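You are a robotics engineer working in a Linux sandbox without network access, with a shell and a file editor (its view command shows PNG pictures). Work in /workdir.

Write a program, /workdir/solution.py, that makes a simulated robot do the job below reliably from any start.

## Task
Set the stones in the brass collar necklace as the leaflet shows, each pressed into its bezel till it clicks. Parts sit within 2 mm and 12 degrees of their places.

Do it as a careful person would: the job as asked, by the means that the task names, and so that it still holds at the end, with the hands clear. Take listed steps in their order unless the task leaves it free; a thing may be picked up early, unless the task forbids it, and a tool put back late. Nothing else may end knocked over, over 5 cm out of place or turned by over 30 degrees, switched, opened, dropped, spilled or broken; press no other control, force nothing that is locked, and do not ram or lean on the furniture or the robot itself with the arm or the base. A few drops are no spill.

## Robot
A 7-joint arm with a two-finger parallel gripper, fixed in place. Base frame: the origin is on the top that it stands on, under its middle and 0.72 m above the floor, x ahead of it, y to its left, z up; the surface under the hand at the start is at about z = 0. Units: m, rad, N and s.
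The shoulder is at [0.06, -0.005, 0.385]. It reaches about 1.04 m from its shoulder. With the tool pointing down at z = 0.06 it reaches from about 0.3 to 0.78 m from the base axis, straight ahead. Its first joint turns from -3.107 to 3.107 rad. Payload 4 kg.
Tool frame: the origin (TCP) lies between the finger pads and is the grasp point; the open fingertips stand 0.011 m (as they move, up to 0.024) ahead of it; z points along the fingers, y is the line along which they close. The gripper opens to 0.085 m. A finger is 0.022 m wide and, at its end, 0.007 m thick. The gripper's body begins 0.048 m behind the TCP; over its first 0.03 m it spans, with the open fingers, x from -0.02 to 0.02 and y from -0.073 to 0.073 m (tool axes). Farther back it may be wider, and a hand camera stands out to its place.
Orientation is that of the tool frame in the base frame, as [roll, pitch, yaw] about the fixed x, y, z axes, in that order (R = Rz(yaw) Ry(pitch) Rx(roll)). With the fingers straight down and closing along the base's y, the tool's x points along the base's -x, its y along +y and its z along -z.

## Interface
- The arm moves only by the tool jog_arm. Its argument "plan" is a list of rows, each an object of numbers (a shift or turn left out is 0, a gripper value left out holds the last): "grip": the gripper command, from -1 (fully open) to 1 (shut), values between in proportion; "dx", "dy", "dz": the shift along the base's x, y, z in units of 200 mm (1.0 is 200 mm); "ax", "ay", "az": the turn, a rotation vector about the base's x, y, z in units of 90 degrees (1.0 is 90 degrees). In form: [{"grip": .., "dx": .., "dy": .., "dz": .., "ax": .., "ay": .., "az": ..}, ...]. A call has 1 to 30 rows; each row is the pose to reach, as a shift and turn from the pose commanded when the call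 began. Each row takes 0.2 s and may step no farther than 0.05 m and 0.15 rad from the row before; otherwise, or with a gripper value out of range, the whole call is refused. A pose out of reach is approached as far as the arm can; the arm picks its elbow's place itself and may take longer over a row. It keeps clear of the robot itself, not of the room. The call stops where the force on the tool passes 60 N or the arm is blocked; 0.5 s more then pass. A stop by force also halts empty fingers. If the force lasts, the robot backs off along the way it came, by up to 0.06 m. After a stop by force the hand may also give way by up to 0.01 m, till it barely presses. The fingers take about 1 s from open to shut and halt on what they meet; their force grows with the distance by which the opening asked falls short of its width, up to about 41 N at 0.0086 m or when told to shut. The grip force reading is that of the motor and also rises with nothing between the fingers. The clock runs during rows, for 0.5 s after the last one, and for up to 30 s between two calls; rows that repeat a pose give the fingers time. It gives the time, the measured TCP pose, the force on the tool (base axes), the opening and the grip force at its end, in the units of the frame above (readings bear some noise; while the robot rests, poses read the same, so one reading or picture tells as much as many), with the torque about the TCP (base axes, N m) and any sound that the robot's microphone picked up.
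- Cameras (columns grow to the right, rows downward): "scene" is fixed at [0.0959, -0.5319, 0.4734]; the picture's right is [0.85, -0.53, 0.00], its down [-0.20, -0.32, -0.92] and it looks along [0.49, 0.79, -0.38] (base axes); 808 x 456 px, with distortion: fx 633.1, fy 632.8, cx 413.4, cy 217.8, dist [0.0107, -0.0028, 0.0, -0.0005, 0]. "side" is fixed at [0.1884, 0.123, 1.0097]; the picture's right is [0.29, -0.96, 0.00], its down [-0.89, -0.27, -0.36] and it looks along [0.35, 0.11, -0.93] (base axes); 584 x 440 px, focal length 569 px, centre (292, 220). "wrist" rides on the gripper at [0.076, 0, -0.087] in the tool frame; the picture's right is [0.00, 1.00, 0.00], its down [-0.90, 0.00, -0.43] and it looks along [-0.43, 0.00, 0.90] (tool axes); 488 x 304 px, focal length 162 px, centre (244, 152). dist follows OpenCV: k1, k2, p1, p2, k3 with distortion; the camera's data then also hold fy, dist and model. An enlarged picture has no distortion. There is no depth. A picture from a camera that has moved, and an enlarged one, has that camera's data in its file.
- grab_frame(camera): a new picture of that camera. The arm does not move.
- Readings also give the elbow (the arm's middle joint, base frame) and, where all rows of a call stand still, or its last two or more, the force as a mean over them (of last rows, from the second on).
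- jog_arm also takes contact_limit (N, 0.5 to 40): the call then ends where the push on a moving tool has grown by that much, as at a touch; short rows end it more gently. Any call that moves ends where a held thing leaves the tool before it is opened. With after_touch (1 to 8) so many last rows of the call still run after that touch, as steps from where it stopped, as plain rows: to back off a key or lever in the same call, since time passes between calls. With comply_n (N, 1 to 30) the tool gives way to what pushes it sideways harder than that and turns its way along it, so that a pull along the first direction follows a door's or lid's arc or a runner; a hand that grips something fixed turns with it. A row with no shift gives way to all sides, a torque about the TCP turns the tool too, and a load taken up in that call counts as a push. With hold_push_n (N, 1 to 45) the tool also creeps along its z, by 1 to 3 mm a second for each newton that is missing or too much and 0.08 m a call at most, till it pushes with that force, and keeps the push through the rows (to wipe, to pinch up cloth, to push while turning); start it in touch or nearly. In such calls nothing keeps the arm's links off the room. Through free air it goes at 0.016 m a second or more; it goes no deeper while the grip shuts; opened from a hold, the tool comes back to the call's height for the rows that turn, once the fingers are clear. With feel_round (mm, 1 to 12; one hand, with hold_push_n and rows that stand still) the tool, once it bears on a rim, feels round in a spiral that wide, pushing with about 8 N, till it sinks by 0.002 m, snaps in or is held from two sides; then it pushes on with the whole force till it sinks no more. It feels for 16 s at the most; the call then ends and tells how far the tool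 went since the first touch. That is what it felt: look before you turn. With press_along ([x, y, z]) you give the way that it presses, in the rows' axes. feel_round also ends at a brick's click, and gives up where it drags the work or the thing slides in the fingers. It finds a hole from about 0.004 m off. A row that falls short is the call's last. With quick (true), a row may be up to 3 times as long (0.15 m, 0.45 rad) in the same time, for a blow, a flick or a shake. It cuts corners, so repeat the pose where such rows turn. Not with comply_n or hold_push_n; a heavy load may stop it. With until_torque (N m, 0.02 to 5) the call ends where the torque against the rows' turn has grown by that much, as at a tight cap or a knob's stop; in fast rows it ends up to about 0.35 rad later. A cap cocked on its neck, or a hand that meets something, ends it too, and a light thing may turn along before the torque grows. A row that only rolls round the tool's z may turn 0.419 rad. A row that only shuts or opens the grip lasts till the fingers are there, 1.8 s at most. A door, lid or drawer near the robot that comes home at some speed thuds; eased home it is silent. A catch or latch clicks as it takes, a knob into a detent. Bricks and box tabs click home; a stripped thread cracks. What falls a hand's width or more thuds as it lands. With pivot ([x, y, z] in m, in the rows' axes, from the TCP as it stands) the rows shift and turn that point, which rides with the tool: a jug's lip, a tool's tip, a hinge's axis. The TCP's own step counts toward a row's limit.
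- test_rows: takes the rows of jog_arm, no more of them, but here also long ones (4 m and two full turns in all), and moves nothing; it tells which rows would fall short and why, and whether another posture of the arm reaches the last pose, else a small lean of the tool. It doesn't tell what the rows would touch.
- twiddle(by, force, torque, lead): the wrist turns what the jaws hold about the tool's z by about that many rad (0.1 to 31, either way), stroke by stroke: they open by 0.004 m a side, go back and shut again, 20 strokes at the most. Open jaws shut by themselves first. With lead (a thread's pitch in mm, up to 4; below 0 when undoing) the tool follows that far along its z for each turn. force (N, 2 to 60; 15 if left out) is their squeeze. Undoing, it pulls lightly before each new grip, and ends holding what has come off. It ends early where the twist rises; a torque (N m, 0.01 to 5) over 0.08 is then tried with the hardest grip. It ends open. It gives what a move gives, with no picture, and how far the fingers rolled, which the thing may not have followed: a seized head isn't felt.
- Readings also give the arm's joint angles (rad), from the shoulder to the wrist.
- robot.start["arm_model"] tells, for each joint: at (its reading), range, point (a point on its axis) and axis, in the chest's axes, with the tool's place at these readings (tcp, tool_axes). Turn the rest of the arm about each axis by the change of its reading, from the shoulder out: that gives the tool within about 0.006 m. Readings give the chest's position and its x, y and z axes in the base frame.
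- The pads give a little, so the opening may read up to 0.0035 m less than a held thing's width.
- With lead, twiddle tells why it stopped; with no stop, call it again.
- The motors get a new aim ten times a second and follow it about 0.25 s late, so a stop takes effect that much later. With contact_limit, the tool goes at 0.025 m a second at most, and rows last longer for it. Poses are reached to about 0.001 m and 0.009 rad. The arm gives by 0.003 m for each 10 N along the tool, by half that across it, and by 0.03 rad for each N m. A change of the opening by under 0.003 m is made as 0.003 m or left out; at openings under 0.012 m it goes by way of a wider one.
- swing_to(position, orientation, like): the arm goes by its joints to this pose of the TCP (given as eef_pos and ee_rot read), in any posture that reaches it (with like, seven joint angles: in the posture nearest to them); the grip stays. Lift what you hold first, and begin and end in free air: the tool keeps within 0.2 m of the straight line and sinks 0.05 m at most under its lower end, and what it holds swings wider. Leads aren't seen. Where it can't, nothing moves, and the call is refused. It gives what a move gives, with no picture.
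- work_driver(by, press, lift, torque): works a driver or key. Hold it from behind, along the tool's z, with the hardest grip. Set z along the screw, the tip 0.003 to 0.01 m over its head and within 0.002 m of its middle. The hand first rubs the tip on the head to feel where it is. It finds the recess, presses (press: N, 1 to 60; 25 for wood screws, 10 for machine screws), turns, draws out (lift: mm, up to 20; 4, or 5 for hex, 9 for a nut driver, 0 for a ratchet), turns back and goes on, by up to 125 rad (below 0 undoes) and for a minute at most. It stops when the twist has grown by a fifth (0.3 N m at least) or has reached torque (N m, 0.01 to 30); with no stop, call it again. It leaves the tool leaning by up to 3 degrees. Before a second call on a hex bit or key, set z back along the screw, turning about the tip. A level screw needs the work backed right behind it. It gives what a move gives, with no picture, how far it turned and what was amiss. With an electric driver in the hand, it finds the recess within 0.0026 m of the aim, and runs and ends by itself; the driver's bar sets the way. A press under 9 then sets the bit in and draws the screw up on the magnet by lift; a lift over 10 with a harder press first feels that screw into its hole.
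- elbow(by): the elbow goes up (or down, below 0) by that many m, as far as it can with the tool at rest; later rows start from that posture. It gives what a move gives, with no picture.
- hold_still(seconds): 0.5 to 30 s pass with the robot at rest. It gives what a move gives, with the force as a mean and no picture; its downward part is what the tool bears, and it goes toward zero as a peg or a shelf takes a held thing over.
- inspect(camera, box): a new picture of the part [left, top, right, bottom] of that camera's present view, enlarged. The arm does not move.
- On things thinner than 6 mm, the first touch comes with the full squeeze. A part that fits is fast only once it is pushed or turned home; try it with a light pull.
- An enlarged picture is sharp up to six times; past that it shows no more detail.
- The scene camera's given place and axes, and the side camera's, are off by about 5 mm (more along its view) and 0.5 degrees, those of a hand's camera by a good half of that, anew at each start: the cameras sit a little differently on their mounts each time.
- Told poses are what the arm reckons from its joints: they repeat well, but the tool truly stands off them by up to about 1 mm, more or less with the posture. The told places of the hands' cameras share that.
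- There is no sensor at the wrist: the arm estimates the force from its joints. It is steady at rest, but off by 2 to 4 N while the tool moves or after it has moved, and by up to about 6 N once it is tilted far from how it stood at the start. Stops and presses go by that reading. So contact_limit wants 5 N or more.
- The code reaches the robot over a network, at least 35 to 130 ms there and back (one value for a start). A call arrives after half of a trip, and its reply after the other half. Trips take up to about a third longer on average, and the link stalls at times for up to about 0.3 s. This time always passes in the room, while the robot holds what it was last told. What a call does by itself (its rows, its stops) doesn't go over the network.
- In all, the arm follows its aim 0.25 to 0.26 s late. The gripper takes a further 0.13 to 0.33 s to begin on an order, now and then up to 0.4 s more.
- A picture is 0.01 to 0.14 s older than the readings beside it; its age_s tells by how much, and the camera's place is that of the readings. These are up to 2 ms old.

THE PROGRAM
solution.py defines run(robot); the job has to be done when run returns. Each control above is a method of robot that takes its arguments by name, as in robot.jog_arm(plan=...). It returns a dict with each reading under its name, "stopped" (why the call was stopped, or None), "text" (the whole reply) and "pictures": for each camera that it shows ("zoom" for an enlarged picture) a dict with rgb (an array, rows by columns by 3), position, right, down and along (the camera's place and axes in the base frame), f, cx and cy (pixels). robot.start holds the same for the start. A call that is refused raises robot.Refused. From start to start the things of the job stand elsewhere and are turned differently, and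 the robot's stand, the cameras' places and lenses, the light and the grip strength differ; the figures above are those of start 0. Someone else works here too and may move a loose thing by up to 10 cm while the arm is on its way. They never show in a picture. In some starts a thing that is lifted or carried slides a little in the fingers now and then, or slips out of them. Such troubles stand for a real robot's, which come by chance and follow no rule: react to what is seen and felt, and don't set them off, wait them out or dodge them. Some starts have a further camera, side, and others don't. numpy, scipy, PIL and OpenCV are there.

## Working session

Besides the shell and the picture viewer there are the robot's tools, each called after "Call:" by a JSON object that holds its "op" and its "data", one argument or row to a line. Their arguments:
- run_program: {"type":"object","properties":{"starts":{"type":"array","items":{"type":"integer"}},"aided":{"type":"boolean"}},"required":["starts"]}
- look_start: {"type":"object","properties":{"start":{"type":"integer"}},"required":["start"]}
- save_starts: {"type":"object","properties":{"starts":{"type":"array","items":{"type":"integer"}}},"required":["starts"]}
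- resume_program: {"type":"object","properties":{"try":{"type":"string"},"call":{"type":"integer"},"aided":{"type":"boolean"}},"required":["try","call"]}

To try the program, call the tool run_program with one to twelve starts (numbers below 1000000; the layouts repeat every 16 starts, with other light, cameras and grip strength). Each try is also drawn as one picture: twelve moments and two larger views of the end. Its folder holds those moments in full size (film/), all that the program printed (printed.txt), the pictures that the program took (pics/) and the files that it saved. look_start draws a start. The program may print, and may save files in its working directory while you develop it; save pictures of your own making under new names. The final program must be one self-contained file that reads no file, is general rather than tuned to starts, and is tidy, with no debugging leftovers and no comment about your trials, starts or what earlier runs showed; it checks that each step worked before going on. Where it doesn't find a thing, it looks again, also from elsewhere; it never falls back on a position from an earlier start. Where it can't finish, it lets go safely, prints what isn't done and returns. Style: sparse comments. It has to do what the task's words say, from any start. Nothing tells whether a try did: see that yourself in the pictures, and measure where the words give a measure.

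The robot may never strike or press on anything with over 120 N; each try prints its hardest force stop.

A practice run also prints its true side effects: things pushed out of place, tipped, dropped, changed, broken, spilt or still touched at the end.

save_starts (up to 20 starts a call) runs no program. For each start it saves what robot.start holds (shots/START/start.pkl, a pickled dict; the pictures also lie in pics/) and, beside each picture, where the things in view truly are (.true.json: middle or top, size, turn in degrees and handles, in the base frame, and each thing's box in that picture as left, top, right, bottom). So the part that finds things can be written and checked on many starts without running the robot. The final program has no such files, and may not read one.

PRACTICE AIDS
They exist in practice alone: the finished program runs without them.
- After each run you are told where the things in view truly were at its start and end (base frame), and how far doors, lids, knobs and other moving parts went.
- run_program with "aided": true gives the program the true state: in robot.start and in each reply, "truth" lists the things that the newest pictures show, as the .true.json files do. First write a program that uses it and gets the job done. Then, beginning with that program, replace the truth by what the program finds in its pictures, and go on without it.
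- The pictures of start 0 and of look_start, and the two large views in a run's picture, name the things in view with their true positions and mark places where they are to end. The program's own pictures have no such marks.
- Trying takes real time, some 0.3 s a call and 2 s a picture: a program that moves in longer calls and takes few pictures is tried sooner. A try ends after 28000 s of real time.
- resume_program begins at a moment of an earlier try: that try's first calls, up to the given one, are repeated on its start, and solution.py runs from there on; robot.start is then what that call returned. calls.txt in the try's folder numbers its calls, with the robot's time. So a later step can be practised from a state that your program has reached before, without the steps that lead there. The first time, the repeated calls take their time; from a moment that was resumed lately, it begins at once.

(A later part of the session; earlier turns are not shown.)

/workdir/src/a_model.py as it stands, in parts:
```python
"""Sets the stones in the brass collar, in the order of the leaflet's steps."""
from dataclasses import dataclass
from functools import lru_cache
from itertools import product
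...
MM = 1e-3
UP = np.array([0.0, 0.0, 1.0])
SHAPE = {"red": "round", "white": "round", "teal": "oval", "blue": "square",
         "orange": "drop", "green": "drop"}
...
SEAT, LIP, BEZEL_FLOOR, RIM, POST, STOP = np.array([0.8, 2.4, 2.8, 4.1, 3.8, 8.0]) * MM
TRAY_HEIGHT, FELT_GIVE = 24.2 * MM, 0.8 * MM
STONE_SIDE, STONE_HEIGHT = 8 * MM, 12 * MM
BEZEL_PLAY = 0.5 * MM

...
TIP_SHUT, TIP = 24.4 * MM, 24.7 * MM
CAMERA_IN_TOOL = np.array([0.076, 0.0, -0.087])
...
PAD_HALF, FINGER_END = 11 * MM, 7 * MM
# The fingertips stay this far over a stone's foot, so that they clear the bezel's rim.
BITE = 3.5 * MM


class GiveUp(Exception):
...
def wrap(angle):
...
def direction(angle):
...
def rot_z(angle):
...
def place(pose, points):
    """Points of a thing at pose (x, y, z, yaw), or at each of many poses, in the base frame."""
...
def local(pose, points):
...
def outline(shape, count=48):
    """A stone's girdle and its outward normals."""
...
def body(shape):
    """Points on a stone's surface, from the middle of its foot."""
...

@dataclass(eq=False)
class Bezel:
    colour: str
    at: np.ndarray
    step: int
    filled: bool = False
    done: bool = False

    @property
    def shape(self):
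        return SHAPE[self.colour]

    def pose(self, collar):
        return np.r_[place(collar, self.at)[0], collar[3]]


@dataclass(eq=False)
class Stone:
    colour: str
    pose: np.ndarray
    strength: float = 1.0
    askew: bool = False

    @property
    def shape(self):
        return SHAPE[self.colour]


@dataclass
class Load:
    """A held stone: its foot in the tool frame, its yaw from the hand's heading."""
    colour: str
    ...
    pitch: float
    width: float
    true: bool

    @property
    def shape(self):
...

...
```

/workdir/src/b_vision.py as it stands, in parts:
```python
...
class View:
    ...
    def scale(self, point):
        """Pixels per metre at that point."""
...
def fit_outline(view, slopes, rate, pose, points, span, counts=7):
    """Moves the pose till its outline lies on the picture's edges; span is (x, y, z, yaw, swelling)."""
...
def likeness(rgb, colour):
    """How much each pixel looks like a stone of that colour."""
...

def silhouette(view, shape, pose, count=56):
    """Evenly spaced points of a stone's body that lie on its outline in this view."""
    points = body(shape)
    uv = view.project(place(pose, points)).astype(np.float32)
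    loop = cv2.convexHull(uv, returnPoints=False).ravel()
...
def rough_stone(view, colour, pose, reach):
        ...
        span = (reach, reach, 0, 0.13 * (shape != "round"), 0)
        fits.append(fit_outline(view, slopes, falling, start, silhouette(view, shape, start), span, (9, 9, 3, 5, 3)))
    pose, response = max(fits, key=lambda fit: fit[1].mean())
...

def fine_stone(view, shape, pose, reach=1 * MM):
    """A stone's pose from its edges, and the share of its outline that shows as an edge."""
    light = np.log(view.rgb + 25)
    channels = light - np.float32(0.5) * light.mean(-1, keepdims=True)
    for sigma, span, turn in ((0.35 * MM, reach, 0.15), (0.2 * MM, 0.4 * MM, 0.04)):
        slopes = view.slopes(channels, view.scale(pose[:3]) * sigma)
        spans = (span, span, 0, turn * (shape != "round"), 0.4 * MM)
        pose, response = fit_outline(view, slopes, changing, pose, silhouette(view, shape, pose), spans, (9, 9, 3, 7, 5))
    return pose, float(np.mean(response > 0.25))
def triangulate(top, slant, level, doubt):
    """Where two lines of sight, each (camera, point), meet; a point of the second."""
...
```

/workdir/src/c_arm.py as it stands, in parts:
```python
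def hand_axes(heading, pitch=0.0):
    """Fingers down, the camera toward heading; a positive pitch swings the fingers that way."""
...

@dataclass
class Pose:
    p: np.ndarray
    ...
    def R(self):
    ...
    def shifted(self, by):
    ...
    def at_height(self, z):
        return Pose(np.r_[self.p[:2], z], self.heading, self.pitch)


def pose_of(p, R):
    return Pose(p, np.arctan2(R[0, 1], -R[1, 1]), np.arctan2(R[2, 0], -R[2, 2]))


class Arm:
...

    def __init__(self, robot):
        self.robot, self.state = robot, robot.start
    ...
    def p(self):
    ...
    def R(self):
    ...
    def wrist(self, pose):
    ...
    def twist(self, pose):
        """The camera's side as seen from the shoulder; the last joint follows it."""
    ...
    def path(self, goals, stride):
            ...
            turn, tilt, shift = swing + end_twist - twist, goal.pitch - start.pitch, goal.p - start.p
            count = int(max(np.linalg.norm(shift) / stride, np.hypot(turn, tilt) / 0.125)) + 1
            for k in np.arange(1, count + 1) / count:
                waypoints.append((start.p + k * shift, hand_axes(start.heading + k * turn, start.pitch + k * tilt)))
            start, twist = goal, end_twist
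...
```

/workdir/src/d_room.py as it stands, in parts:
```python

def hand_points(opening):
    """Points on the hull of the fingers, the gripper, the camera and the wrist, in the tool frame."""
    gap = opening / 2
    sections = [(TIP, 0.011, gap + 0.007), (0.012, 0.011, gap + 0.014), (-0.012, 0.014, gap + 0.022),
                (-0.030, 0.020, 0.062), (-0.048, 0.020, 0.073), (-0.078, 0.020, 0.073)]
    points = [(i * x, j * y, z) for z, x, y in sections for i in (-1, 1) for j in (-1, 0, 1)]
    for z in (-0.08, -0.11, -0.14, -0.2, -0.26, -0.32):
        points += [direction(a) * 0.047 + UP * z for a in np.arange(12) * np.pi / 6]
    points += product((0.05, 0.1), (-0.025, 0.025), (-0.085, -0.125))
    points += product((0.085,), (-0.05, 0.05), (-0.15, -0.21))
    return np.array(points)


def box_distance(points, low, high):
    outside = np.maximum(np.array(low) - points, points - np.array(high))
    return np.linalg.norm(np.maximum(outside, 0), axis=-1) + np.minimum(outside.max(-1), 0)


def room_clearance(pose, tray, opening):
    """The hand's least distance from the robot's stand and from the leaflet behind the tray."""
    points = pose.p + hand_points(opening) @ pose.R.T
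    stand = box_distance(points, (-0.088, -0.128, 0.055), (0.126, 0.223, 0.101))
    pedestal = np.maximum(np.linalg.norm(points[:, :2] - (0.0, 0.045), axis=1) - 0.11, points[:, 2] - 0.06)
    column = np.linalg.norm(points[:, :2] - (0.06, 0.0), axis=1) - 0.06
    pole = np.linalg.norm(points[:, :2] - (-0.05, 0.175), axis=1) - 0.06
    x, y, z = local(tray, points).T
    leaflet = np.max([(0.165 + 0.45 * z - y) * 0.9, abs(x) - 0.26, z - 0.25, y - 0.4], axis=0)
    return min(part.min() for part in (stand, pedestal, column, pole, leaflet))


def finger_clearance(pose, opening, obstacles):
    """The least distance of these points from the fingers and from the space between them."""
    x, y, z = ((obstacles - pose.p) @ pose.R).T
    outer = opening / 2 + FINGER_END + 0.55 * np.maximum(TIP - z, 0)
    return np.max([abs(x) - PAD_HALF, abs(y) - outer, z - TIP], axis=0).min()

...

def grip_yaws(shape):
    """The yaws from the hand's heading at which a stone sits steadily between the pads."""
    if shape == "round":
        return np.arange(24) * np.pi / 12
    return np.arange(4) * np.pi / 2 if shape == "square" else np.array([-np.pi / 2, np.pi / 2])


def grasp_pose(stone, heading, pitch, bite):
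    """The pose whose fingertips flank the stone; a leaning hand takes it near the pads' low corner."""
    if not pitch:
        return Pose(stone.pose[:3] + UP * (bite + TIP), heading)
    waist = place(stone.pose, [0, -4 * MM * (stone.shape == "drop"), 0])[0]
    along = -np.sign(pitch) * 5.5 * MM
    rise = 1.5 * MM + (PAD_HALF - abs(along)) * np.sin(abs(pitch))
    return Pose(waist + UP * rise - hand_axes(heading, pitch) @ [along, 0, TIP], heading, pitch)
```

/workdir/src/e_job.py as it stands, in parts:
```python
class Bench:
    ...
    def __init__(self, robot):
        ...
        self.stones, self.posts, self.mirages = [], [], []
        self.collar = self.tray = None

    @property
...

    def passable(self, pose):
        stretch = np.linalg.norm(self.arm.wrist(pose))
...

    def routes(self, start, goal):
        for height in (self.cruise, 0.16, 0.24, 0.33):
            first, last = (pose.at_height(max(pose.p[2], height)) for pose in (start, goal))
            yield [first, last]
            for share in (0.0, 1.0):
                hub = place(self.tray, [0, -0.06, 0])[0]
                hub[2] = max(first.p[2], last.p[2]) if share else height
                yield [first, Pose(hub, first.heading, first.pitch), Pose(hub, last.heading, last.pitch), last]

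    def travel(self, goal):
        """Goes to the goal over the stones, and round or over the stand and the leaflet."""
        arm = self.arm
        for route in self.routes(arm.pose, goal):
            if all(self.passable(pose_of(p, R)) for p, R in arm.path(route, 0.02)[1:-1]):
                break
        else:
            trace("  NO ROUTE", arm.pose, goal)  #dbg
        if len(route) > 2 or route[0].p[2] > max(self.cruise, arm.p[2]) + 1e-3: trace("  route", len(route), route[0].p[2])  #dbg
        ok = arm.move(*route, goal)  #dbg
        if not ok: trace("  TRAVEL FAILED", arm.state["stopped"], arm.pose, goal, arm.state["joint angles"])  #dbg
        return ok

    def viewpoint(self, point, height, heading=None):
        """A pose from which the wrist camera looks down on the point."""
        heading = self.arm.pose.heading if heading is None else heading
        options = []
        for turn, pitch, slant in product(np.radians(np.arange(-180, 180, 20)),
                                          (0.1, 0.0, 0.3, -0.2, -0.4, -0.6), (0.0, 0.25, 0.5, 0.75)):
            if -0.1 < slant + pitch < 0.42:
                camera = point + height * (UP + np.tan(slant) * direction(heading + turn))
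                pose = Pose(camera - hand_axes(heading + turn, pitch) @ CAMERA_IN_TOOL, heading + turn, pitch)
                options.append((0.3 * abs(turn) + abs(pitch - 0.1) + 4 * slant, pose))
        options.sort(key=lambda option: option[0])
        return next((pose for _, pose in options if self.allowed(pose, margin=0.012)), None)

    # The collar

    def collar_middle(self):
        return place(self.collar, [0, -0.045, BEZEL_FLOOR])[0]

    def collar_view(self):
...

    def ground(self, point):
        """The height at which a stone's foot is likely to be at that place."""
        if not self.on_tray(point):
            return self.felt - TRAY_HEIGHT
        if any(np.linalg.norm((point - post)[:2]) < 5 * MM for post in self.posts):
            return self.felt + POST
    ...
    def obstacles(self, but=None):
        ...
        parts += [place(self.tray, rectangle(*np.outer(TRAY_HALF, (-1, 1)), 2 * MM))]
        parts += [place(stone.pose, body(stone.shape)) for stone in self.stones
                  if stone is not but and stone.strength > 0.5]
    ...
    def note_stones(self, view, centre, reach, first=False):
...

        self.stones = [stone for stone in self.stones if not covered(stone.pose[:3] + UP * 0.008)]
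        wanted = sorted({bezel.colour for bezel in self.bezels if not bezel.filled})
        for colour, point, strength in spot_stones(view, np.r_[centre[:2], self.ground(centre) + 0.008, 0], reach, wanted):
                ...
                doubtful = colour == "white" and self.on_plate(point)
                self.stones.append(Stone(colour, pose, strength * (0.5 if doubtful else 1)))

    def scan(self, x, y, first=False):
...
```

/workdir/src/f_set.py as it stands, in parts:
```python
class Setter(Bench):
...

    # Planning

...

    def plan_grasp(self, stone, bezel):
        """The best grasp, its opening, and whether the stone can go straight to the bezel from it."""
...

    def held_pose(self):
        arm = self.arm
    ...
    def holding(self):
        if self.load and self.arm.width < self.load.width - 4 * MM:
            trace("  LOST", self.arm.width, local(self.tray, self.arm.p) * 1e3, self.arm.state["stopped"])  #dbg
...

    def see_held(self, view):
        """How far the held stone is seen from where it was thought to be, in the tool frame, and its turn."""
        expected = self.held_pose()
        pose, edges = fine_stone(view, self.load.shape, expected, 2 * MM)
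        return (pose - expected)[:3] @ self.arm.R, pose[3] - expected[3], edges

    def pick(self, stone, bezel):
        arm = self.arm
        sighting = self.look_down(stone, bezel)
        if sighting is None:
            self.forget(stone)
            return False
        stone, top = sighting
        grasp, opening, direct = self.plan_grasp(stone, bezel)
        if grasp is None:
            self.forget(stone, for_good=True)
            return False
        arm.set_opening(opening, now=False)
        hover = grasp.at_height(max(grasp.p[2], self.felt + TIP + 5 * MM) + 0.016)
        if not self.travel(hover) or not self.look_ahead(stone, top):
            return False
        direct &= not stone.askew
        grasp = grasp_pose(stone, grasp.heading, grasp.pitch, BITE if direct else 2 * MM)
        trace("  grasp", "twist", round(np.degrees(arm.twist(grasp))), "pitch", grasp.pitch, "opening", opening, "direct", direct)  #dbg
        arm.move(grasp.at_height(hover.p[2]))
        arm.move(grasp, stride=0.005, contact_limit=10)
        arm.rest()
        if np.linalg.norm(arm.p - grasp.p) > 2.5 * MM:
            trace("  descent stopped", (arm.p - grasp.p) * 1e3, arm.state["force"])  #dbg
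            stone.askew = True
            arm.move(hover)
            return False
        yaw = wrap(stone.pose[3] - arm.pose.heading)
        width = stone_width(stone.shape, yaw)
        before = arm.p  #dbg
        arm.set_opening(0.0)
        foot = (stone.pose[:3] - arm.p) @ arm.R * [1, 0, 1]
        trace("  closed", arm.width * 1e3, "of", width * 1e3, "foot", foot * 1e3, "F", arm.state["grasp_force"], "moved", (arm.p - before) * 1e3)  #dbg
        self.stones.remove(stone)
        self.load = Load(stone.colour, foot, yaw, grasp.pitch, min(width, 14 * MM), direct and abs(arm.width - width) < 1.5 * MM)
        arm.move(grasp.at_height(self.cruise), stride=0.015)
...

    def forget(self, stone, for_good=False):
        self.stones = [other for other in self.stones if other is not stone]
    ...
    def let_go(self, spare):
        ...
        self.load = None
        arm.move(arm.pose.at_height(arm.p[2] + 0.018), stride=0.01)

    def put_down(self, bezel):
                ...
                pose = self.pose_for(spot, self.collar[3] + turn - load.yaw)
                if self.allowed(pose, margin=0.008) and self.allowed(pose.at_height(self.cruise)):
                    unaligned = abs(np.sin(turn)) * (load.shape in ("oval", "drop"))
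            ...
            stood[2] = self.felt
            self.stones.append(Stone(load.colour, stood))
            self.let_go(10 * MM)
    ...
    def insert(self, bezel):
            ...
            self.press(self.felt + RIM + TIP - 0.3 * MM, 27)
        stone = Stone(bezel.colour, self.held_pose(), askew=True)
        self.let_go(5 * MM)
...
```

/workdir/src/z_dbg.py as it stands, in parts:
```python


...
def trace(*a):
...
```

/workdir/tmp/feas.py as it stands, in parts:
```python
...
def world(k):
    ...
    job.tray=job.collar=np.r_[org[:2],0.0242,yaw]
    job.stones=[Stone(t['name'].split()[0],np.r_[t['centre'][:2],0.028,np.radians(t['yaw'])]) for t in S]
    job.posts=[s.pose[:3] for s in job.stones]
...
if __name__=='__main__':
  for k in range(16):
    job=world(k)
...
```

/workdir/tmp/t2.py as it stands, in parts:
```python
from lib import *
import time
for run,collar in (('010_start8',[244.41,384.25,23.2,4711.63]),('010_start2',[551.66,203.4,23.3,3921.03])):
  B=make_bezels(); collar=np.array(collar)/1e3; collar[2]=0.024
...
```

View /workdir/tmp/g.png

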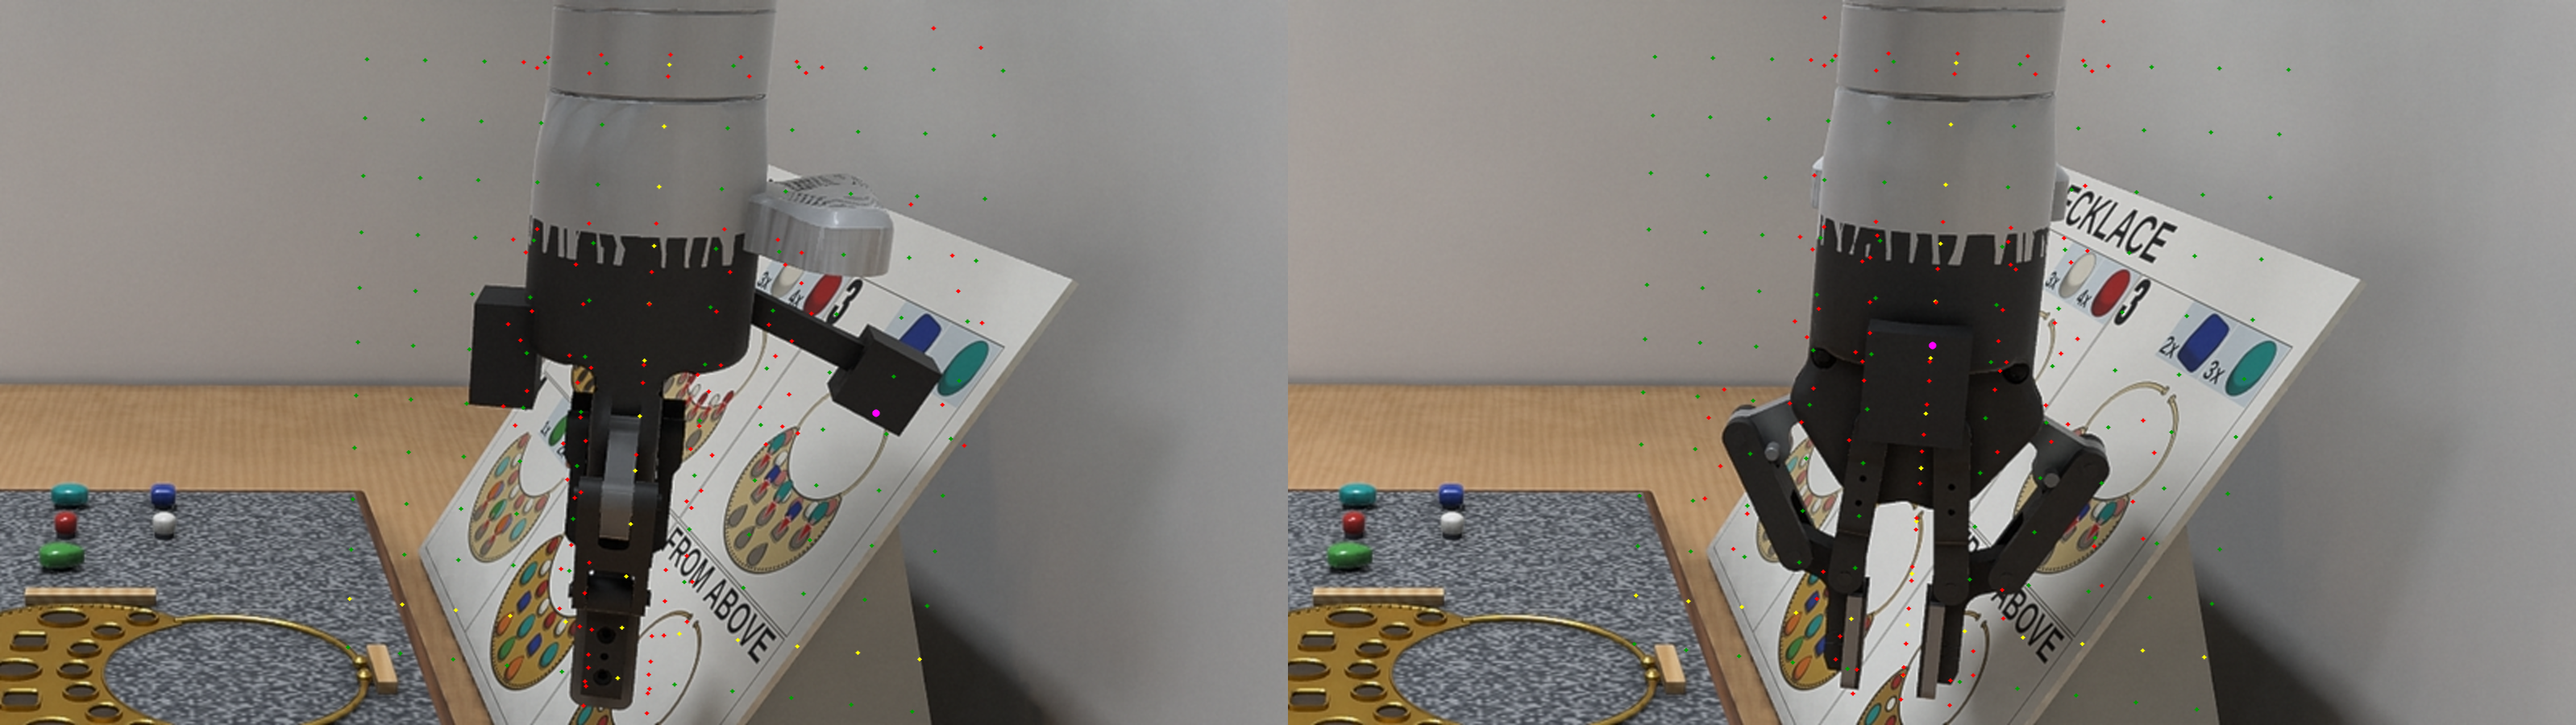

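```bash
cd /workdir; cp -r src src_v1; cat tmp/ed.py; cat > tmp/e1.py <<'E'
from ed import *
sub(M,"from dataclasses import dataclass\n","from dataclasses import dataclass, field\n")
sub(M,"STONE_SIDE, STONE_HEIGHT = 8 * MM, 12 * MM\n","STONE_WAIST, STONE_SIDE, STONE_HEIGHT = 2.7 * MM, 8 * MM, 12 * MM\n")
sub(M,"BITE = 3.5 * MM\n","BITE = 3.5 * MM\nPITCH_RANGE = (-0.75, 0.97)\n")
cut(M,"@dataclass(eq=False)\nclass Stone:","@dataclass\nclass Load:",'''@dataclass(eq=False)
class Stone:
    """A loose stone; its pose is under its middle, level with its lowest point."""
    colour: str
    pose: np.ndarray
    strength: float = 1.0
    upright: bool = False
    lean: np.ndarray = field(default_factory=lambda: np.eye(3))

    @property
    def shape(self):
        return SHAPE[self.colour]

    @property
    def axis(self):
        return rot_z(self.pose[3]) @ self.lean[:, 2]

    @property
    def middle(self):
        return self.pose[:3] + UP * STONE_HEIGHT / 2

    def leaned(self, points=None):
        """Points of the upright stone, or its whole body, as it leans, from its pose."""
        whole = body(self.shape) @ self.lean.T
        origin = np.r_[self.lean[:2, 2] * STONE_HEIGHT / 2, whole[:, 2].min()]
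        return (whole if points is None else points @ self.lean.T) - origin


''')
sub(M,'''    """A held stone: its foot in the tool frame, its yaw from the hand's heading."""''','''    """A held stone: its foot in the tool frame, its yaw from the heading, and the pitch to put it down at."""''')
sub(M,"    width: float\n    true: bool\n","    width: float\n    upright: bool\n    true: bool\n")

sub(V,'''def silhouette(view, shape, pose, count=56):
    """Evenly spaced points of a stone's body that lie on its outline in this view."""
    points = body(shape)
''','''def silhouette(view, points, pose, count=56):
    """Evenly spaced points of a stone's body that lie on its outline in this view."""
''')
sub(V,"silhouette(view, shape, start)","silhouette(view, body(shape), start)")
sub(V,'''def fine_stone(view, shape, pose, reach=1 * MM):
    """A stone's pose from its edges, and the share of its outline that shows as an edge."""
    light = np.log(view.rgb + 25)
    channels = light - np.float32(0.5) * light.mean(-1, keepdims=True)
''','''def tones(rgb):
    light = np.log(rgb + 25)
    return light - np.float32(0.5) * light.mean(-1, keepdims=True)


def fine_stone(view, stone, pose, reach=1 * MM):
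    """A stone's pose from its edges, and the share of its outline that shows as an edge."""
    channels = tones(view.rgb)
''')
sub(V,'turn * (shape != "round"), 0.4 * MM)','turn * (stone.shape != "round"), 0.4 * MM)')
sub(V,"silhouette(view, shape, pose), spans","silhouette(view, stone.leaned(), pose), spans")

sub(A,'''        return Pose(np.r_[self.p[:2], z], self.heading, self.pitch)
''','''        return Pose(np.r_[self.p[:2], z], self.heading, self.pitch)

    def backed_to(self, z):
        """Drawn back along the fingers to that height, if it is lower."""
        return self.shifted(max(z - self.p[2], 0) * (UP - np.tan(np.clip(self.pitch, -0.6, 0.6)) * direction(self.heading)))
''')
sub(A,'''            count = int(max(np.linalg.norm(shift) / stride, np.hypot(turn, tilt) / 0.125)) + 1
            for k in np.arange(1, count + 1) / count:
''','''            rows = max(np.linalg.norm(shift) / stride, np.hypot(turn, tilt) / 0.125)
            if rows < 0.01 and goal is not goals[-1]:
                continue
            for k in np.linspace(0, 1, int(rows) + 2)[1:]:
''')

cut(D,"def hand_points(opening):","def finger_clearance",'''def hand_points(opening):
    """Points on the hull of the fingers, the gripper, its fittings and the wrist, in the tool frame."""
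    gap = opening / 2
    sections = [(TIP, 0.011, gap + 0.007), (0.012, 0.011, gap + 0.01), (0.0, 0.012, gap + 0.014),
                (-0.012, 0.014, gap + 0.03), (-0.030, 0.020, 0.058), (-0.048, 0.020, 0.068), (-0.075, 0.020, 0.073)]
    points = [(i * x, j * y, z) for z, x, y in sections for i in (-1, 1) for j in (-1, 0, 1)]
    for z in (-0.09, -0.12, -0.15, -0.2, -0.26, -0.32):
        points += [direction(a) * (0.04 if z > -0.25 else 0.047) + UP * z for a in np.arange(12) * np.pi / 6]
    points += product((-0.057,), (-0.019, 0.019), (-0.076, -0.12))
    points += [(x, y, z) for x, z in ((0.06, -0.09), (0.087, -0.078), (0.1, -0.102)) for y in (-0.016, 0.016)]
    points += product((0.083,), (-0.046, 0.046), (-0.128, -0.16))
    return np.array(points)


def box_distance(points, low, high):
    outside = np.maximum(np.array(low) - points, points - np.array(high))
    return np.linalg.norm(np.maximum(outside, 0), axis=-1) + np.minimum(outside.max(-1), 0)


def room_distance(points, tray):
    """The least distance of these points from the robot's stand and from the leaflet behind the tray."""
    stand = box_distance(points, (-0.088, -0.128, 0.055), (0.126, 0.223, 0.101))
    pedestal = np.maximum(np.linalg.norm(points[:, :2] - (0.0, 0.045), axis=1) - 0.11, points[:, 2] - 0.06)
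    column = np.linalg.norm(points[:, :2] - (0.06, 0.0), axis=1) - 0.06
    pole = np.linalg.norm(points[:, :2] - (-0.05, 0.175), axis=1) - 0.06
    x, y, z = local(tray, points).T
    leaflet = np.max([(0.165 + 0.45 * z - y) * 0.9, abs(x) - 0.26, z - 0.25, y - 0.4], axis=0)
    return min(part.min() for part in (stand, pedestal, column, pole, leaflet))


def room_clearance(pose, tray, opening):
    return room_distance(pose.p + hand_points(opening) @ pose.R.T, tray)


''')
s=open(D).read(); s=s[:s.index("def grip_yaws")]+'''def grip_yaws(shape):
    """The yaws from the hand's heading at which a stone sits squarely between the pads."""
    if shape == "round":
        return np.arange(24) * np.pi / 12
    return np.arange(4) * np.pi / 2 if shape == "square" else np.array([-np.pi / 2, np.pi / 2])


def pad_contacts(stone, heading):
    """Where the pads meet a stone: the point between them, its width, and how far it is out of square."""
    girdle = place(stone.pose, stone.leaned(outline(stone.shape)[0] + UP * STONE_WAIST))
    across = direction(heading + np.pi / 2)
    reach = (girdle - girdle.mean(0)) @ across
    left, right = (np.average(girdle, 0, np.exp(side * reach / (0.2 * MM))) for side in (1, -1))
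    width = np.ptp(place(stone.pose, stone.leaned()) @ across)
    return (left + right) / 2, width, np.linalg.norm(np.cross(left - right, across)) / width


def righting(stone, heading, pitch):
    """The pitch at which to put a stone down, and its tilt then: on its foot if that can be, else on its side."""
    tilt = np.arctan2(stone.axis @ direction(heading), stone.axis[2])
    end = np.clip(pitch + tilt, *PITCH_RANGE)
    if abs(pitch + tilt - end) < 0.7:
        return end, abs(pitch + tilt - end)
    for side in (np.pi / 2, -np.pi / 2):
        end = pitch + wrap(tilt - side)
        if abs(tilt) > 2 and PITCH_RANGE[0] - 0.03 < end < PITCH_RANGE[1] + 0.03:
            return end, np.pi / 2
    return pitch, 2 * np.pi


@dataclass
class Grasp:
    """How to take a stone; foot is the tool's point on which the stone will stand at end_pitch."""
    pose: Pose
    width: float
    opening: float
    foot: np.ndarray
    end_pitch: float = 0.0
    direct: bool = False


def square_grasp(stone, heading):
    """The grasp from which a stone can be pressed into its bezel."""
    width = pad_contacts(stone, heading)[1]
    pose = Pose(stone.pose[:3] + UP * (BITE + TIP), heading)
    return Grasp(pose, width, width + 10 * MM, UP * (BITE + TIP), direct=True)


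def free_grasp(stone, heading, pitch, end_pitch, floor):
    """The deepest grasp whose pads stay over the floor, here and when it is put down, and its depth."""
    waist, width, _ = pad_contacts(stone, heading)
    axes, down = hand_axes(heading, pitch), -hand_axes(0, end_pitch)[2]
    stands = np.max((place(stone.pose, stone.leaned()) - waist) @ axes @ down)
    x, inset = (grid.ravel() * MM for grid in np.mgrid[-10:10.1:0.5, -2:9.1:0.25])

    def over_pads(angle):
        return PAD_HALF * abs(np.sin(angle)) + x * np.sin(angle) + inset * np.cos(angle)

    depth = (np.minimum(np.minimum(PAD_HALF - abs(x), inset), 4 * MM) - 0.02 * (abs(x) + inset)
             - 0.5 * np.maximum(over_pads(end_pitch) + 0.5 * MM - stands, 0)
             - 5 * np.maximum(over_pads(pitch) + floor - waist[2], 0))
    best = depth.argmax()
    held = np.array([x[best], 0, TIP - inset[best]])
    return Grasp(Pose(waist - axes @ held, heading, pitch), width, width + 10 * MM, held + down * stands, end_pitch), depth[best]
'''
open(D,'w').write(s)

cut(J,"    def routes(self, start, goal):","    # The collar",'''    def routes(self, start, goal):
        start, goal = start.backed_to(self.cruise), goal.backed_to(self.cruise)
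        hub = place(self.tray, [0, -0.06, 0])[0]
        for height in (self.cruise, 0.16, 0.24, 0.33):
            first, last = (pose.at_height(max(pose.p[2], height)) for pose in (start, goal))
            yield [start, first, last, goal]
            for level in (height, max(first.p[2], last.p[2])):
                turns = [Pose(np.r_[hub[:2], level], pose.heading, np.clip(pose.pitch, -0.3, 0.3)) for pose in (first, last)]
                yield [start, first, *turns, last, goal]

    def travel(self, goal):
        """Goes to the goal over the stones, and round or over the stand and the leaflet."""
        arm = self.arm
        for route in self.routes(arm.pose, goal):
            if all(self.passable(pose_of(p, R)) for p, R in arm.path(route, 0.015)[1:-1]):
                if len(route) > 4 or route[1].p[2] > max(self.cruise, arm.p[2]) + 1e-3: trace("  route", len(route), route[1].p[2])  #dbg
                arrived = arm.move(*route, goal, stride=0.025 if self.load else 0.04)
                if not arrived: trace("  TRAVEL FAILED", str(arm.state["stopped"])[:60], arm.p, goal.p, goal.pitch, arm.state["joint angles"])  #dbg
                return arrived
        trace("  NO ROUTE", arm.pose, goal)  #dbg
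        return False

    def viewpoint(self, point, distance, heading=None, slant=0.0):
        """A pose from which the wrist camera has a free view of the point, from above or aslant."""
        heading = self.arm.pose.heading if heading is None else heading
        turns = np.radians(np.arange(-45, 46, 15) if slant else np.arange(-180, 180, 20))
        options = []
        for turn, pitch, angle, extra in product(turns, (0.1, 0.0, 0.3, -0.2, -0.4, -0.6),
                                                 (0.0, 0.25, 0.5, 0.75, 1.0), (0.0, 0.04, 0.08)):
            if -0.1 < angle + pitch < 0.42:
                cost = 0.3 * abs(turn) + abs(pitch - 0.1) + 4 * abs(angle - slant) + 15 * extra
                options.append((cost, heading + turn, pitch, angle, distance + extra))
        for _, side, pitch, angle, length in sorted(options):
            sight = length * (np.cos(angle) * UP + np.sin(angle) * direction(side))
            pose = Pose(point + sight - hand_axes(side, pitch) @ CAMERA_IN_TOOL, side, pitch)
            if (pose.p[2] >= self.cruise and self.allowed(pose, margin=0.012)
                    and room_distance(point + np.linspace(0.2, 1, 20)[:, None] * sight, self.tray) > 0.01):
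                return pose
        return None

''')
sub(J,"        self.collar = self.tray = None\n","        self.collar = self.tray = self.load = None\n")
sub(J,"place(stone.pose, body(stone.shape)) for stone","place(stone.pose, stone.leaned()) for stone")
sub(J,'''        self.stones = [stone for stone in self.stones if not covered(stone.pose[:3] + UP * 0.008)]
''','''        standing = [stone for stone in self.stones if stone.upright]
        self.stones = [stone for stone in self.stones if not covered(stone.middle)]
''')
sub(J,'''                self.stones.append(Stone(colour, pose, strength * (0.5 if doubtful else 1)))
''','''                upright = (first and not self.on_plate(point)) or any(
                    stone.colour == colour and np.linalg.norm((stone.pose - pose)[:2]) < 4 * MM for stone in standing)
                self.stones.append(Stone(colour, pose, strength * (0.5 if doubtful else 1), upright))
''')
E
cd tmp && python3 e1.py
```

```text
def sub(f,a,b):
    s=open(f).read(); assert a in s,(f,a); open(f,'w').write(s.replace(a,b,1))
def cut(f,a,b,new=''):
    s=open(f).read(); i=s.index(a); j=s.index(b,i) if b else len(s); open(f,'w').write(s[:i]+new+s[j:])
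M='/workdir/src/a_model.py'; V='/workdir/src/b_vision.py'; A='/workdir/src/c_arm.py'; D='/workdir/src/d_room.py'; J='/workdir/src/e_job.py'; F='/workdir/src/f_set.py'; G='/workdir/src/g_run.py'; Z='/workdir/src/z_dbg.py'
```

```bash
cd /workdir; cat > tmp/e2.py <<'E'
from ed import *
sub(D,'''    return room_distance(pose.p + hand_points(opening) @ pose.R.T, tray)
''','''    """How far the hand is from the room's things, and its body from the stones."""
    hull = hand_points(opening)
    points = pose.p + hull @ pose.R.T
    return min(room_distance(points, tray), points[hull[:, 2] < -0.02, 2].min() - tray[2] - 0.01)
''')
cut(J,"    def passable(self, pose):","    def routes(",'''    def leeway(self, pose):
        stretch = np.linalg.norm(self.arm.wrist(pose))
        return min(stretch - self.arm.span[0] + 0.012, self.arm.span[1] + 0.008 - stretch,
                   room_clearance(pose, self.tray, self.arm.width) - 0.002)

''')
sub(J,'''        for route in self.routes(arm.pose, goal):
            if all(self.passable(pose_of(p, R)) for p, R in arm.path(route, 0.015)[1:-1]):
''','''        least = min(0, self.leeway(arm.pose), self.leeway(goal)) - 0.5 * MM
        for route in self.routes(arm.pose, goal):
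            if all(self.leeway(pose_of(p, R)) > least for p, R in arm.path(route, 0.015)):
''')
cut(F,"    def __init__(self, robot):","    # Planning")
cut(F,"    def plan_grasp(self, stone, bezel):","    def held_pose(self):",'''    def square_grasps(self, stone, bezel):
        """(cost, grasp) for taking a stone straight to its bezel."""
        for yaw in grip_yaws(stone.shape):
            grasp = square_grasp(stone, stone.pose[3] - yaw)
            onward = [(0, grasp.pose)] if stone.shape == "round" else self.set_options(bezel, yaw)
            if onward and self.allowed(self.top_pose(stone.pose[:3], grasp.pose.heading)):
                yield min(cost + 0.2 * self.turning(grasp.pose, goal) for cost, goal in onward), grasp

    def free_grasps(self, stone):
        """(cost, grasp) for taking a stone to where it can be stood up and taken squarely."""
        axis = stone.axis
        floor = self.ground(stone.middle, fingers=True)
        start = np.arctan2(axis[1], axis[0]) if abs(axis[2]) < 0.95 else stone.pose[3]
        for heading in start + np.arange(24) * np.pi / 12:
            skew = pad_contacts(stone, heading)[2]
            slope = abs(axis @ direction(heading + np.pi / 2))
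            for pitch in (0, 0.15, -0.15, 0.3, -0.3, 0.45, -0.45, 0.6, -0.6, 0.75, -0.75, 0.95) if slope < 0.55 else ():
                end_pitch, tilt = righting(stone, heading, pitch)
                grasp, depth = free_grasp(stone, heading, pitch, end_pitch, floor)
                yield 6 + 4 * tilt + 8 * skew + 12 * slope + 2 * abs(pitch) + 1.5 * (4 - depth / MM), grasp

    def plan_grasp(self, stone, bezel):
        obstacles = self.obstacles(stone)
        obstacles = obstacles[np.argsort(np.linalg.norm(obstacles - stone.middle, axis=1))[:1500]]
        options = list(self.free_grasps(stone))
        if stone.upright and not self.on_plate(stone.middle):
            options += self.square_grasps(stone, bezel)
        least, best = np.inf, None
        for cost, grasp in sorted(options, key=lambda option: option[0]):
            if cost > least:
                break
            pose = grasp.pose
            if self.allowed(pose, grasp.opening) and self.allowed(pose.backed_to(self.cruise), grasp.opening):
                cost += 0.2 * self.turning(self.arm.pose, pose) + max(0, abs(self.arm.twist(pose)) - 2)
                for spare in (10, 5):
                    room = finger_clearance(pose, grasp.width + spare * MM, obstacles)
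                    total = cost + 3 * max(0, 3 - room / MM) + 0.1 * (10 - spare)
                    if total < least:
                        least, best = total, replace(grasp, opening=grasp.width + spare * MM)
        return best

    # Picking

    def look_down(self, stone, bezel):
        """Views the stone from above; gives it as found there and the camera's place, or None."""
        arm = self.arm
        for _ in range(3):
            grasp = self.plan_grasp(stone, bezel) if stone.upright else None
            point = stone.pose[:3]
            heading = grasp.pose.heading if grasp else arm.pose.heading
            pose = self.top_pose(point, heading)
            if not (self.allowed(pose) and grasp):
                pose = self.viewpoint(point, 0.16, heading)
            arm.set_opening(grasp.opening if grasp else 0.03, now=False)
            if pose is None or not self.travel(pose):
                trace("  no top view")  #dbg
                return None
            view = arm.zoom(ring(stone.middle, 0.04))
            self.note_stones(view, point, 0.05)
            found = [other for other in self.stones if other.colour == stone.colour
                     and np.linalg.norm((other.pose - stone.pose)[:2]) < 0.04]
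            if not found:
                trace("  gone from the top view")  #dbg
                return None
            seen = min(found, key=lambda other: np.linalg.norm(other.pose[:3] - point))
            seen.pose, edges = fine_stone(view, seen, seen.pose)
            if seen.shape == "round":
                seen.pose[3] = stone.pose[3]
            seen.upright &= edges > 0.7
            stone = seen
            trace("  top", local(self.tray, stone.pose[:3]) * 1e3, round(np.degrees(wrap(stone.pose[3] - self.tray[3])), 1), "edges", edges, stone.upright)  #dbg
            again = grasp and stone.upright and self.plan_grasp(stone, bezel)
            if np.linalg.norm(stone.pose[:3] - point) < 0.008 and not (again and abs(wrap(again.pose.heading - heading)) > 0.3):
                break
        return stone, view

    def examine(self, stone, top):
        """Finds how a stray stone lies by viewing it from all round; False if that is not made out."""
        bearing = np.arctan2(*(stone.middle - self.arm.shoulder)[1::-1])
        views = [top]
        for turn in (-1.9, 0, 1.9) if self.arm.twist(self.arm.pose) < 0 else (1.9, 0, -1.9):
            pose = self.viewpoint(stone.middle, 0.16, bearing + turn, slant=1.0)
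            if pose is not None and self.travel(pose):
                views.append(self.arm.zoom(ring(stone.middle, 0.026)))
        self.seen = views  #dbg
        return True

    def look_ahead(self, stone, top):
        """Finds the stone again from over it, and its height; False if it is not as it was thought to be."""
        view = self.arm.zoom(ring(stone.middle, 0.024))
        slopes = view.slopes(likeness(view.rgb, stone.colour), view.scale(stone.middle) * 0.8 * MM)
        points = silhouette(view, stone.leaned(), stone.pose)
        pose, response = fit_outline(view, slopes, falling, stone.pose, points, (5 * MM, 5 * MM, 0, 0, 0), 13)
        if response.mean() < (0.1 if stone.colour == "white" else 0.25):
            trace("  gone from the slant view", response.mean())  #dbg
            return False
        pose, edges = fine_stone(view, stone, pose)
        lift = stone.middle - stone.pose[:3]
        point, miss = triangulate((top.p, stone.middle), (view.p, pose[:3] + lift), stone.middle[2], 3 * MM)
        shift = point - stone.middle
        trace("  slant", shift * 1e3, "z", (point[2] - 0.006 - self.felt) * 1e3, "miss", miss * 1e3, "yaw", np.degrees(pose[3] - stone.pose[3]), "edges", edges, "con", response.mean())  #dbg
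        if miss > 2.5 * MM or abs(shift[2]) > (1.7 if stone.upright else 3) * MM or edges < 0.5:
            stone.upright = False
            return False
        stone.pose = stone.pose + np.r_[shift * (1, 1, 0.5), 0]
        return True

''')
cut(F,"    def see_held(self, view):","    def forget(",'''    def see_held(self, view):
        """How far the held stone is seen from where it was thought to be, in the tool frame, and its turn."""
        expected = self.held_pose()
        pose, edges = fine_stone(view, Stone(self.load.colour, expected), expected, 2 * MM)
        return (pose - expected)[:3] @ self.arm.R, pose[3] - expected[3], edges

    def pick(self, stone, bezel):
        arm = self.arm
        sighting = self.look_down(stone, bezel)
        if sighting is None:
            self.forget(stone)
            return False
        stone, top = sighting
        grasp = (stone.upright or self.examine(stone, top)) and self.plan_grasp(stone, bezel)
        if not grasp:
            trace("  no grasp")  #dbg
            return False
        arm.set_opening(grasp.opening, now=False)
        before = stone.pose
        if not self.travel(grasp.pose.backed_to(max(grasp.pose.p[2] + 0.016, self.cruise - 0.008))):
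            return False
        if not self.look_ahead(stone, top):
            return False
        grasp.pose = grasp.pose.shifted((stone.pose - before)[:3])
        return self.take(stone, grasp)

    def take(self, stone, grasp):
        arm = self.arm
        trace("  grasp", "twist", round(np.degrees(arm.twist(grasp.pose))), "pitch", grasp.pose.pitch, grasp.end_pitch, "opening", grasp.opening, "direct", grasp.direct, "foot", grasp.foot * 1e3)  #dbg
        arm.move(grasp.pose.backed_to(arm.p[2]))
        arm.move(grasp.pose, stride=0.005, contact_limit=10)
        arm.rest()
        if np.linalg.norm(arm.p - grasp.pose.p) > 2.5 * MM:
            trace("  descent stopped", (arm.p - grasp.pose.p) * 1e3, arm.state["force"])  #dbg
            stone.upright = False
            arm.move(grasp.pose.backed_to(self.cruise), stride=0.015)
            return False
        arm.set_opening(0.0)
        foot = (grasp.pose.p + grasp.pose.R @ grasp.foot - arm.p) @ arm.R * [1, 0, 1]
        trace("  closed", arm.width * 1e3, "of", grasp.width * 1e3, "foot", foot * 1e3, "F", arm.state["grasp_force"])  #dbg
        self.stones.remove(stone)
        fits = abs(arm.width - grasp.width) < 1.5 * MM
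        self.load = Load(stone.colour, foot, wrap(stone.pose[3] - arm.pose.heading), grasp.end_pitch,
                         stone.upright and fits, grasp.direct and fits)
        arm.move(grasp.pose.backed_to(self.cruise), stride=0.015)
        if self.holding() and self.load.true:
            shift, turn, edges = self.see_held(arm.zoom(ring(self.held_pose()[:3] + UP * 0.006, 0.02)))
            trace("  held", shift * 1e3, round(np.degrees(turn), 1), "edges", edges)  #dbg
            self.load.true = np.linalg.norm(shift) < 1.2 * MM and abs(turn) < 0.15 and edges > 0.5
            self.load.foot += shift / 2
        return self.holding()

''')
sub(M,"from dataclasses import dataclass, field\n","from dataclasses import dataclass, field, replace\n")
sub(M,"    width: float\n    upright: bool\n","    upright: bool\n")
sub(F,"self.arm.width < self.load.width - 4 * MM","self.arm.width < 8 * MM")
sub(F,"        arm.move(arm.pose.at_height(arm.p[2] + 0.018), stride=0.01)","        arm.move(arm.pose.backed_to(arm.p[2] + 0.018), stride=0.01)")
sub(F,"self.allowed(pose, margin=0.008) and self.allowed(pose.at_height(self.cruise))","self.allowed(pose) and self.allowed(pose.at_height(self.cruise), margin=0.01)")
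sub(F,"            self.stones.append(Stone(load.colour, stood))","            self.stones.append(Stone(load.colour, stood, upright=load.upright))")
sub(F,"Stone(bezel.colour, self.held_pose(), askew=True)","Stone(bezel.colour, self.held_pose())")
sub(J,'''    def ground(self, point):
        """The height at which a stone's foot is likely to be at that place."""
        if not self.on_tray(point):
            return self.felt - TRAY_HEIGHT
''','''    def ground(self, point, fingers=False):
        """The height at which a stone's foot is likely to be at that place, or that the fingers may go down to."""
        if not self.on_tray(point):
            return self.felt - TRAY_HEIGHT + 1.5 * MM * fingers
        if fingers:
            return self.felt + (RIM + 0.3 * MM if self.on_plate(point) else 0.7 * MM)
''')
E
cd tmp && python3 e2.py; cd ..; sed -i "s/Stone(t\['name'\].split()\[0\],np.r_\[t\['centre'\]\[:2\],0.028,np.radians(t\['yaw'\])\])/Stone(t['name'].split()[0],np.r_[t['centre'][:2],0.028,np.radians(t['yaw'])],upright=True)/" tmp/feas.py
python3 - <<'E'
import re
s=open('/workdir/tmp/feas.py').read()
i=s.index("        g,o,d=")
s=s[:i]+'''        t=time.time(); g=job.plan_grasp(s,b); t=time.time()-t
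        v=job.viewpoint(s.pose[:3],0.16,g.pose.heading if g else 0)
        if g is None or not g.direct or v is None: print('    ',s.colour,np.round(s.pose[:2]*1e3),'r',round(np.linalg.norm(s.pose[:2]-job.arm.shoulder[:2]),3),None if g is None else (round(np.degrees(job.arm.twist(g.pose))),g.pose.pitch,'yaw',round(np.degrees(wrap(s.pose[3]-g.pose.heading))),g.foot*1e3,round(room_clearance(g.pose,job.tray,g.opening)*1e3,1)),v and (round(v.pitch,2),round(v.p[2],3)),round(t,2))
'''
open('/workdir/tmp/feas.py','w').write('import time\n'+s.replace('in range(16)','in (0,1,2,3,5,6,7,12)'))
E
python3 tmp/feas.py
```

```text
0 [0.55 0.13] -135 15 [0.06 0.   0.38] [0.26 0.72]
     teal [298.  26.] r 0.239 (-44, -0.15, 'yaw', -90, array([ 7.4 ,  0.  , 23.37]), np.float64(44.7)) (0.1, np.float64(0.094)) 0.13
     blue [743. 302.] r 0.747 (-25, 0.15, 'yaw', -135, array([-7.4 ,  0.  , 23.37]), np.float64(44.7)) (0.1, np.float64(0.094)) 0.22
     teal [701. 344.] r 0.727 (-76, 0.15, 'yaw', -90, array([-7.4 ,  0.  , 23.37]), np.float64(44.7)) (0.1, np.float64(0.094)) 0.16
1 [0.52 0.1 ] -135 15 [ 0.06 -0.    0.38] [0.26 0.72]
     red [301.  30.] r 0.243 (121, 0.15, 'yaw', 105, array([-7.4 ,  0.  , 23.37]), np.float64(44.7)) (0.1, np.float64(0.094)) 0.14
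     teal [262.  -9.] r 0.202 (33, -0.3, 'yaw', -180, array([ 7.8 ,  0.  , 23.28]), np.float64(41.1)) (0.1, np.float64(0.094)) 0.23
     orange [305. -52.] r 0.25 (50, -0.15, 'yaw', -180, array([ 7.4 ,  0.  , 23.37]), np.float64(44.7)) (0.1, np.float64(0.094)) 0.23
2 [0.55 0.2 ] -135 15 [0.06 0.   0.38] [0.26 0.72]
     white [704. 334.] r 0.726 (104, -0.15, 'yaw', 90, array([ 7.4 ,  0.  , 23.37]), np.float64(44.7)) (0.1, np.float64(0.094)) 0.26
     white [658. 457.] r 0.753 (40, 0.15, 'yaw', 150, array([-7.4 ,  0.  , 23.37]), np.float64(44.7)) (0.1, np.float64(0.094)) 0.24
     teal [298.  97.] r 0.257 (121, 0.15, 'yaw', 90, array([-7.4 ,  0.  , 23.37]), np.float64(44.7)) (0.1, np.float64(0.094)) 0.23
     blue [743. 372.] r 0.778 (19, 0.3, 'yaw', -180, array([-7.8 ,  0.  , 23.28]), np.float64(41.1)) (0.1, np.float64(0.094)) 0.25
     teal [701. 415.] r 0.764 (14, 0.3, 'yaw', -180, array([-7.8 ,  0.  , 23.28]), np.float64(41.1)) (0.1, np.float64(0.094)) 0.22
3 [0.25 0.38] -90 15 [ 0.06 -0.    0.38] [0.26 0.72]
     red [142. 184.] r 0.202 (140, 0.45, 'yaw', 90, array([-8.17,  0.  , 23.13]), np.float64(7.9)) (0.1, np.float64(0.094)) 0.18
     teal [142. 129.] r 0.153 (-26, -0.6, 'yaw', -90, array([ 8.52,  0.  , 22.93]), np.float64(9.2)) (0.3, np.float64(0.162)) 0.15
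     blue [202. 184.] r 0.233 (32, -0.15, 'yaw', -180, array([ 7.4 ,  0.  , 23.37]), np.float64(8.0)) (0.1, np.float64(0.094)) 0.16
     orange [142. 239.] r 0.253 (131, 0.15, 'yaw', 75, array([-7.4 ,  0.  , 23.37]), np.float64(5.3)) (0.1, np.float64(0.094)) 0.16
     orange [202. 129.] r 0.192 (33, -0.3, 'yaw', -180, array([ 7.8 ,  0.  , 23.28]), np.float64(7.8)) (0.1, np.float64(0.094)) 0.15
5 [0.44 0.17] -135 15 [0.06 0.   0.38] [0.26 0.72]
     red [231. 100.] r 0.198 (31, -0.3, 'yaw', 150, array([ 7.8 ,  0.  , 23.28]), np.float64(38.0)) (0.1, np.float64(0.094)) 0.16
     red [315.  15.] r 0.256 (111, 0.15, 'yaw', 120, array([-7.4 ,  0.  , 23.37]), np.float64(44.7)) (0.1, np.float64(0.094)) 0.17
     teal [192.  61.] r 0.146 (10, -0.45, 'yaw', -180, array([ 8.17,  0.  , 23.13]), np.float64(22.1)) (-0.6, np.float64(0.14)) 0.15
     blue [273.  58.] r 0.221 (-13, -0.15, 'yaw', -135, array([ 7.4 ,  0.  , 23.37]), np.float64(44.7)) (0.1, np.float64(0.094)) 0.16
     orange [269. 139.] r 0.251 (10, -0.15, 'yaw', -180, array([ 7.4 ,  0.  , 23.37]), np.float64(44.7)) (0.1, np.float64(0.094)) 0.15
     orange [234.  19.] r 0.175 (22, -0.45, 'yaw', -180, array([ 8.17,  0.  , 23.13]), np.float64(36.5)) (0.3, np.float64(0.082)) 0.14
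6 [0.48 0.06] -135 15 [ 0.06 -0.    0.38] [0.26 0.72]
     red [266.  -6.] r 0.206 (44, -0.3, 'yaw', 165, array([ 7.8 ,  0.  , 23.28]), np.float64(41.1)) (0.1, np.float64(0.094)) 0.16
     teal [227. -45.] r 0.173 (34, -0.45, 'yaw', -180, array([ 8.17,  0.  , 23.13]), np.float64(36.5)) (0.3, np.float64(0.082)) 0.16
     blue [308. -48.] r 0.253 (110, 0.15, 'yaw', 135, array([-7.4 ,  0.  , 23.37]), np.float64(44.7)) (0.1, np.float64(0.094)) 0.17
     orange [305.  33.] r 0.247 (134, 0.15, 'yaw', 90, array([-7.4 ,  0.  , 23.37]), np.float64(44.7)) (0.1, np.float64(0.094)) 0.22
     orange [269. -87.] r 0.226 (-19, -0.15, 'yaw', -90, array([ 7.4 ,  0.  , 23.37]), np.float64(44.7)) (0.1, np.float64(0.094)) 0.15
7 [0.52 0.17] -135 15 [0.06 0.   0.38] [0.26 0.72]
     red [301. 100.] r 0.261 (106, 0.15, 'yaw', 105, array([-7.4 ,  0.  , 23.37]), np.float64(44.7)) (0.1, np.float64(0.094)) 0.19
     teal [262.  62.] r 0.211 (135, 0.3, 'yaw', 90, array([-7.8 ,  0.  , 23.28]), np.float64(41.1)) (0.1, np.float64(0.094)) 0.22
     blue [708. 337.] r 0.73 (104, -0.15, 'yaw', 90, array([ 7.4 ,  0.  , 23.37]), np.float64(44.7)) (0.1, np.float64(0.094)) 0.3
     orange [305.  19.] r 0.246 (35, -0.15, 'yaw', -180, array([ 7.4 ,  0.  , 23.37]), np.float64(44.7)) (0.1, np.float64(0.094)) 0.18
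12 [0.48 0.13] -135 15 [ 0.06 -0.    0.38] [0.26 0.72]
     red [266.  65.] r 0.216 (-45, -0.3, 'yaw', -90, array([ 7.8 ,  0.  , 23.28]), np.float64(41.1)) (0.1, np.float64(0.094)) 0.24
     teal [227.  26.] r 0.169 (-30, -0.45, 'yaw', -90, array([ 8.17,  0.  , 23.13]), np.float64(36.5)) (0.3, np.float64(0.162)) 0.2
     blue [308.  23.] r 0.249 (-44, -0.15, 'yaw', -90, array([ 7.4 ,  0.  , 23.37]), np.float64(44.7)) (0.1, np.float64(0.094)) 0.26
     orange [269. -16.] r 0.209 (-29, -0.3, 'yaw', -90, array([ 7.8 ,  0.  , 23.28]), np.float64(41.1)) (0.1, np.float64(0.094)) 0.17
```

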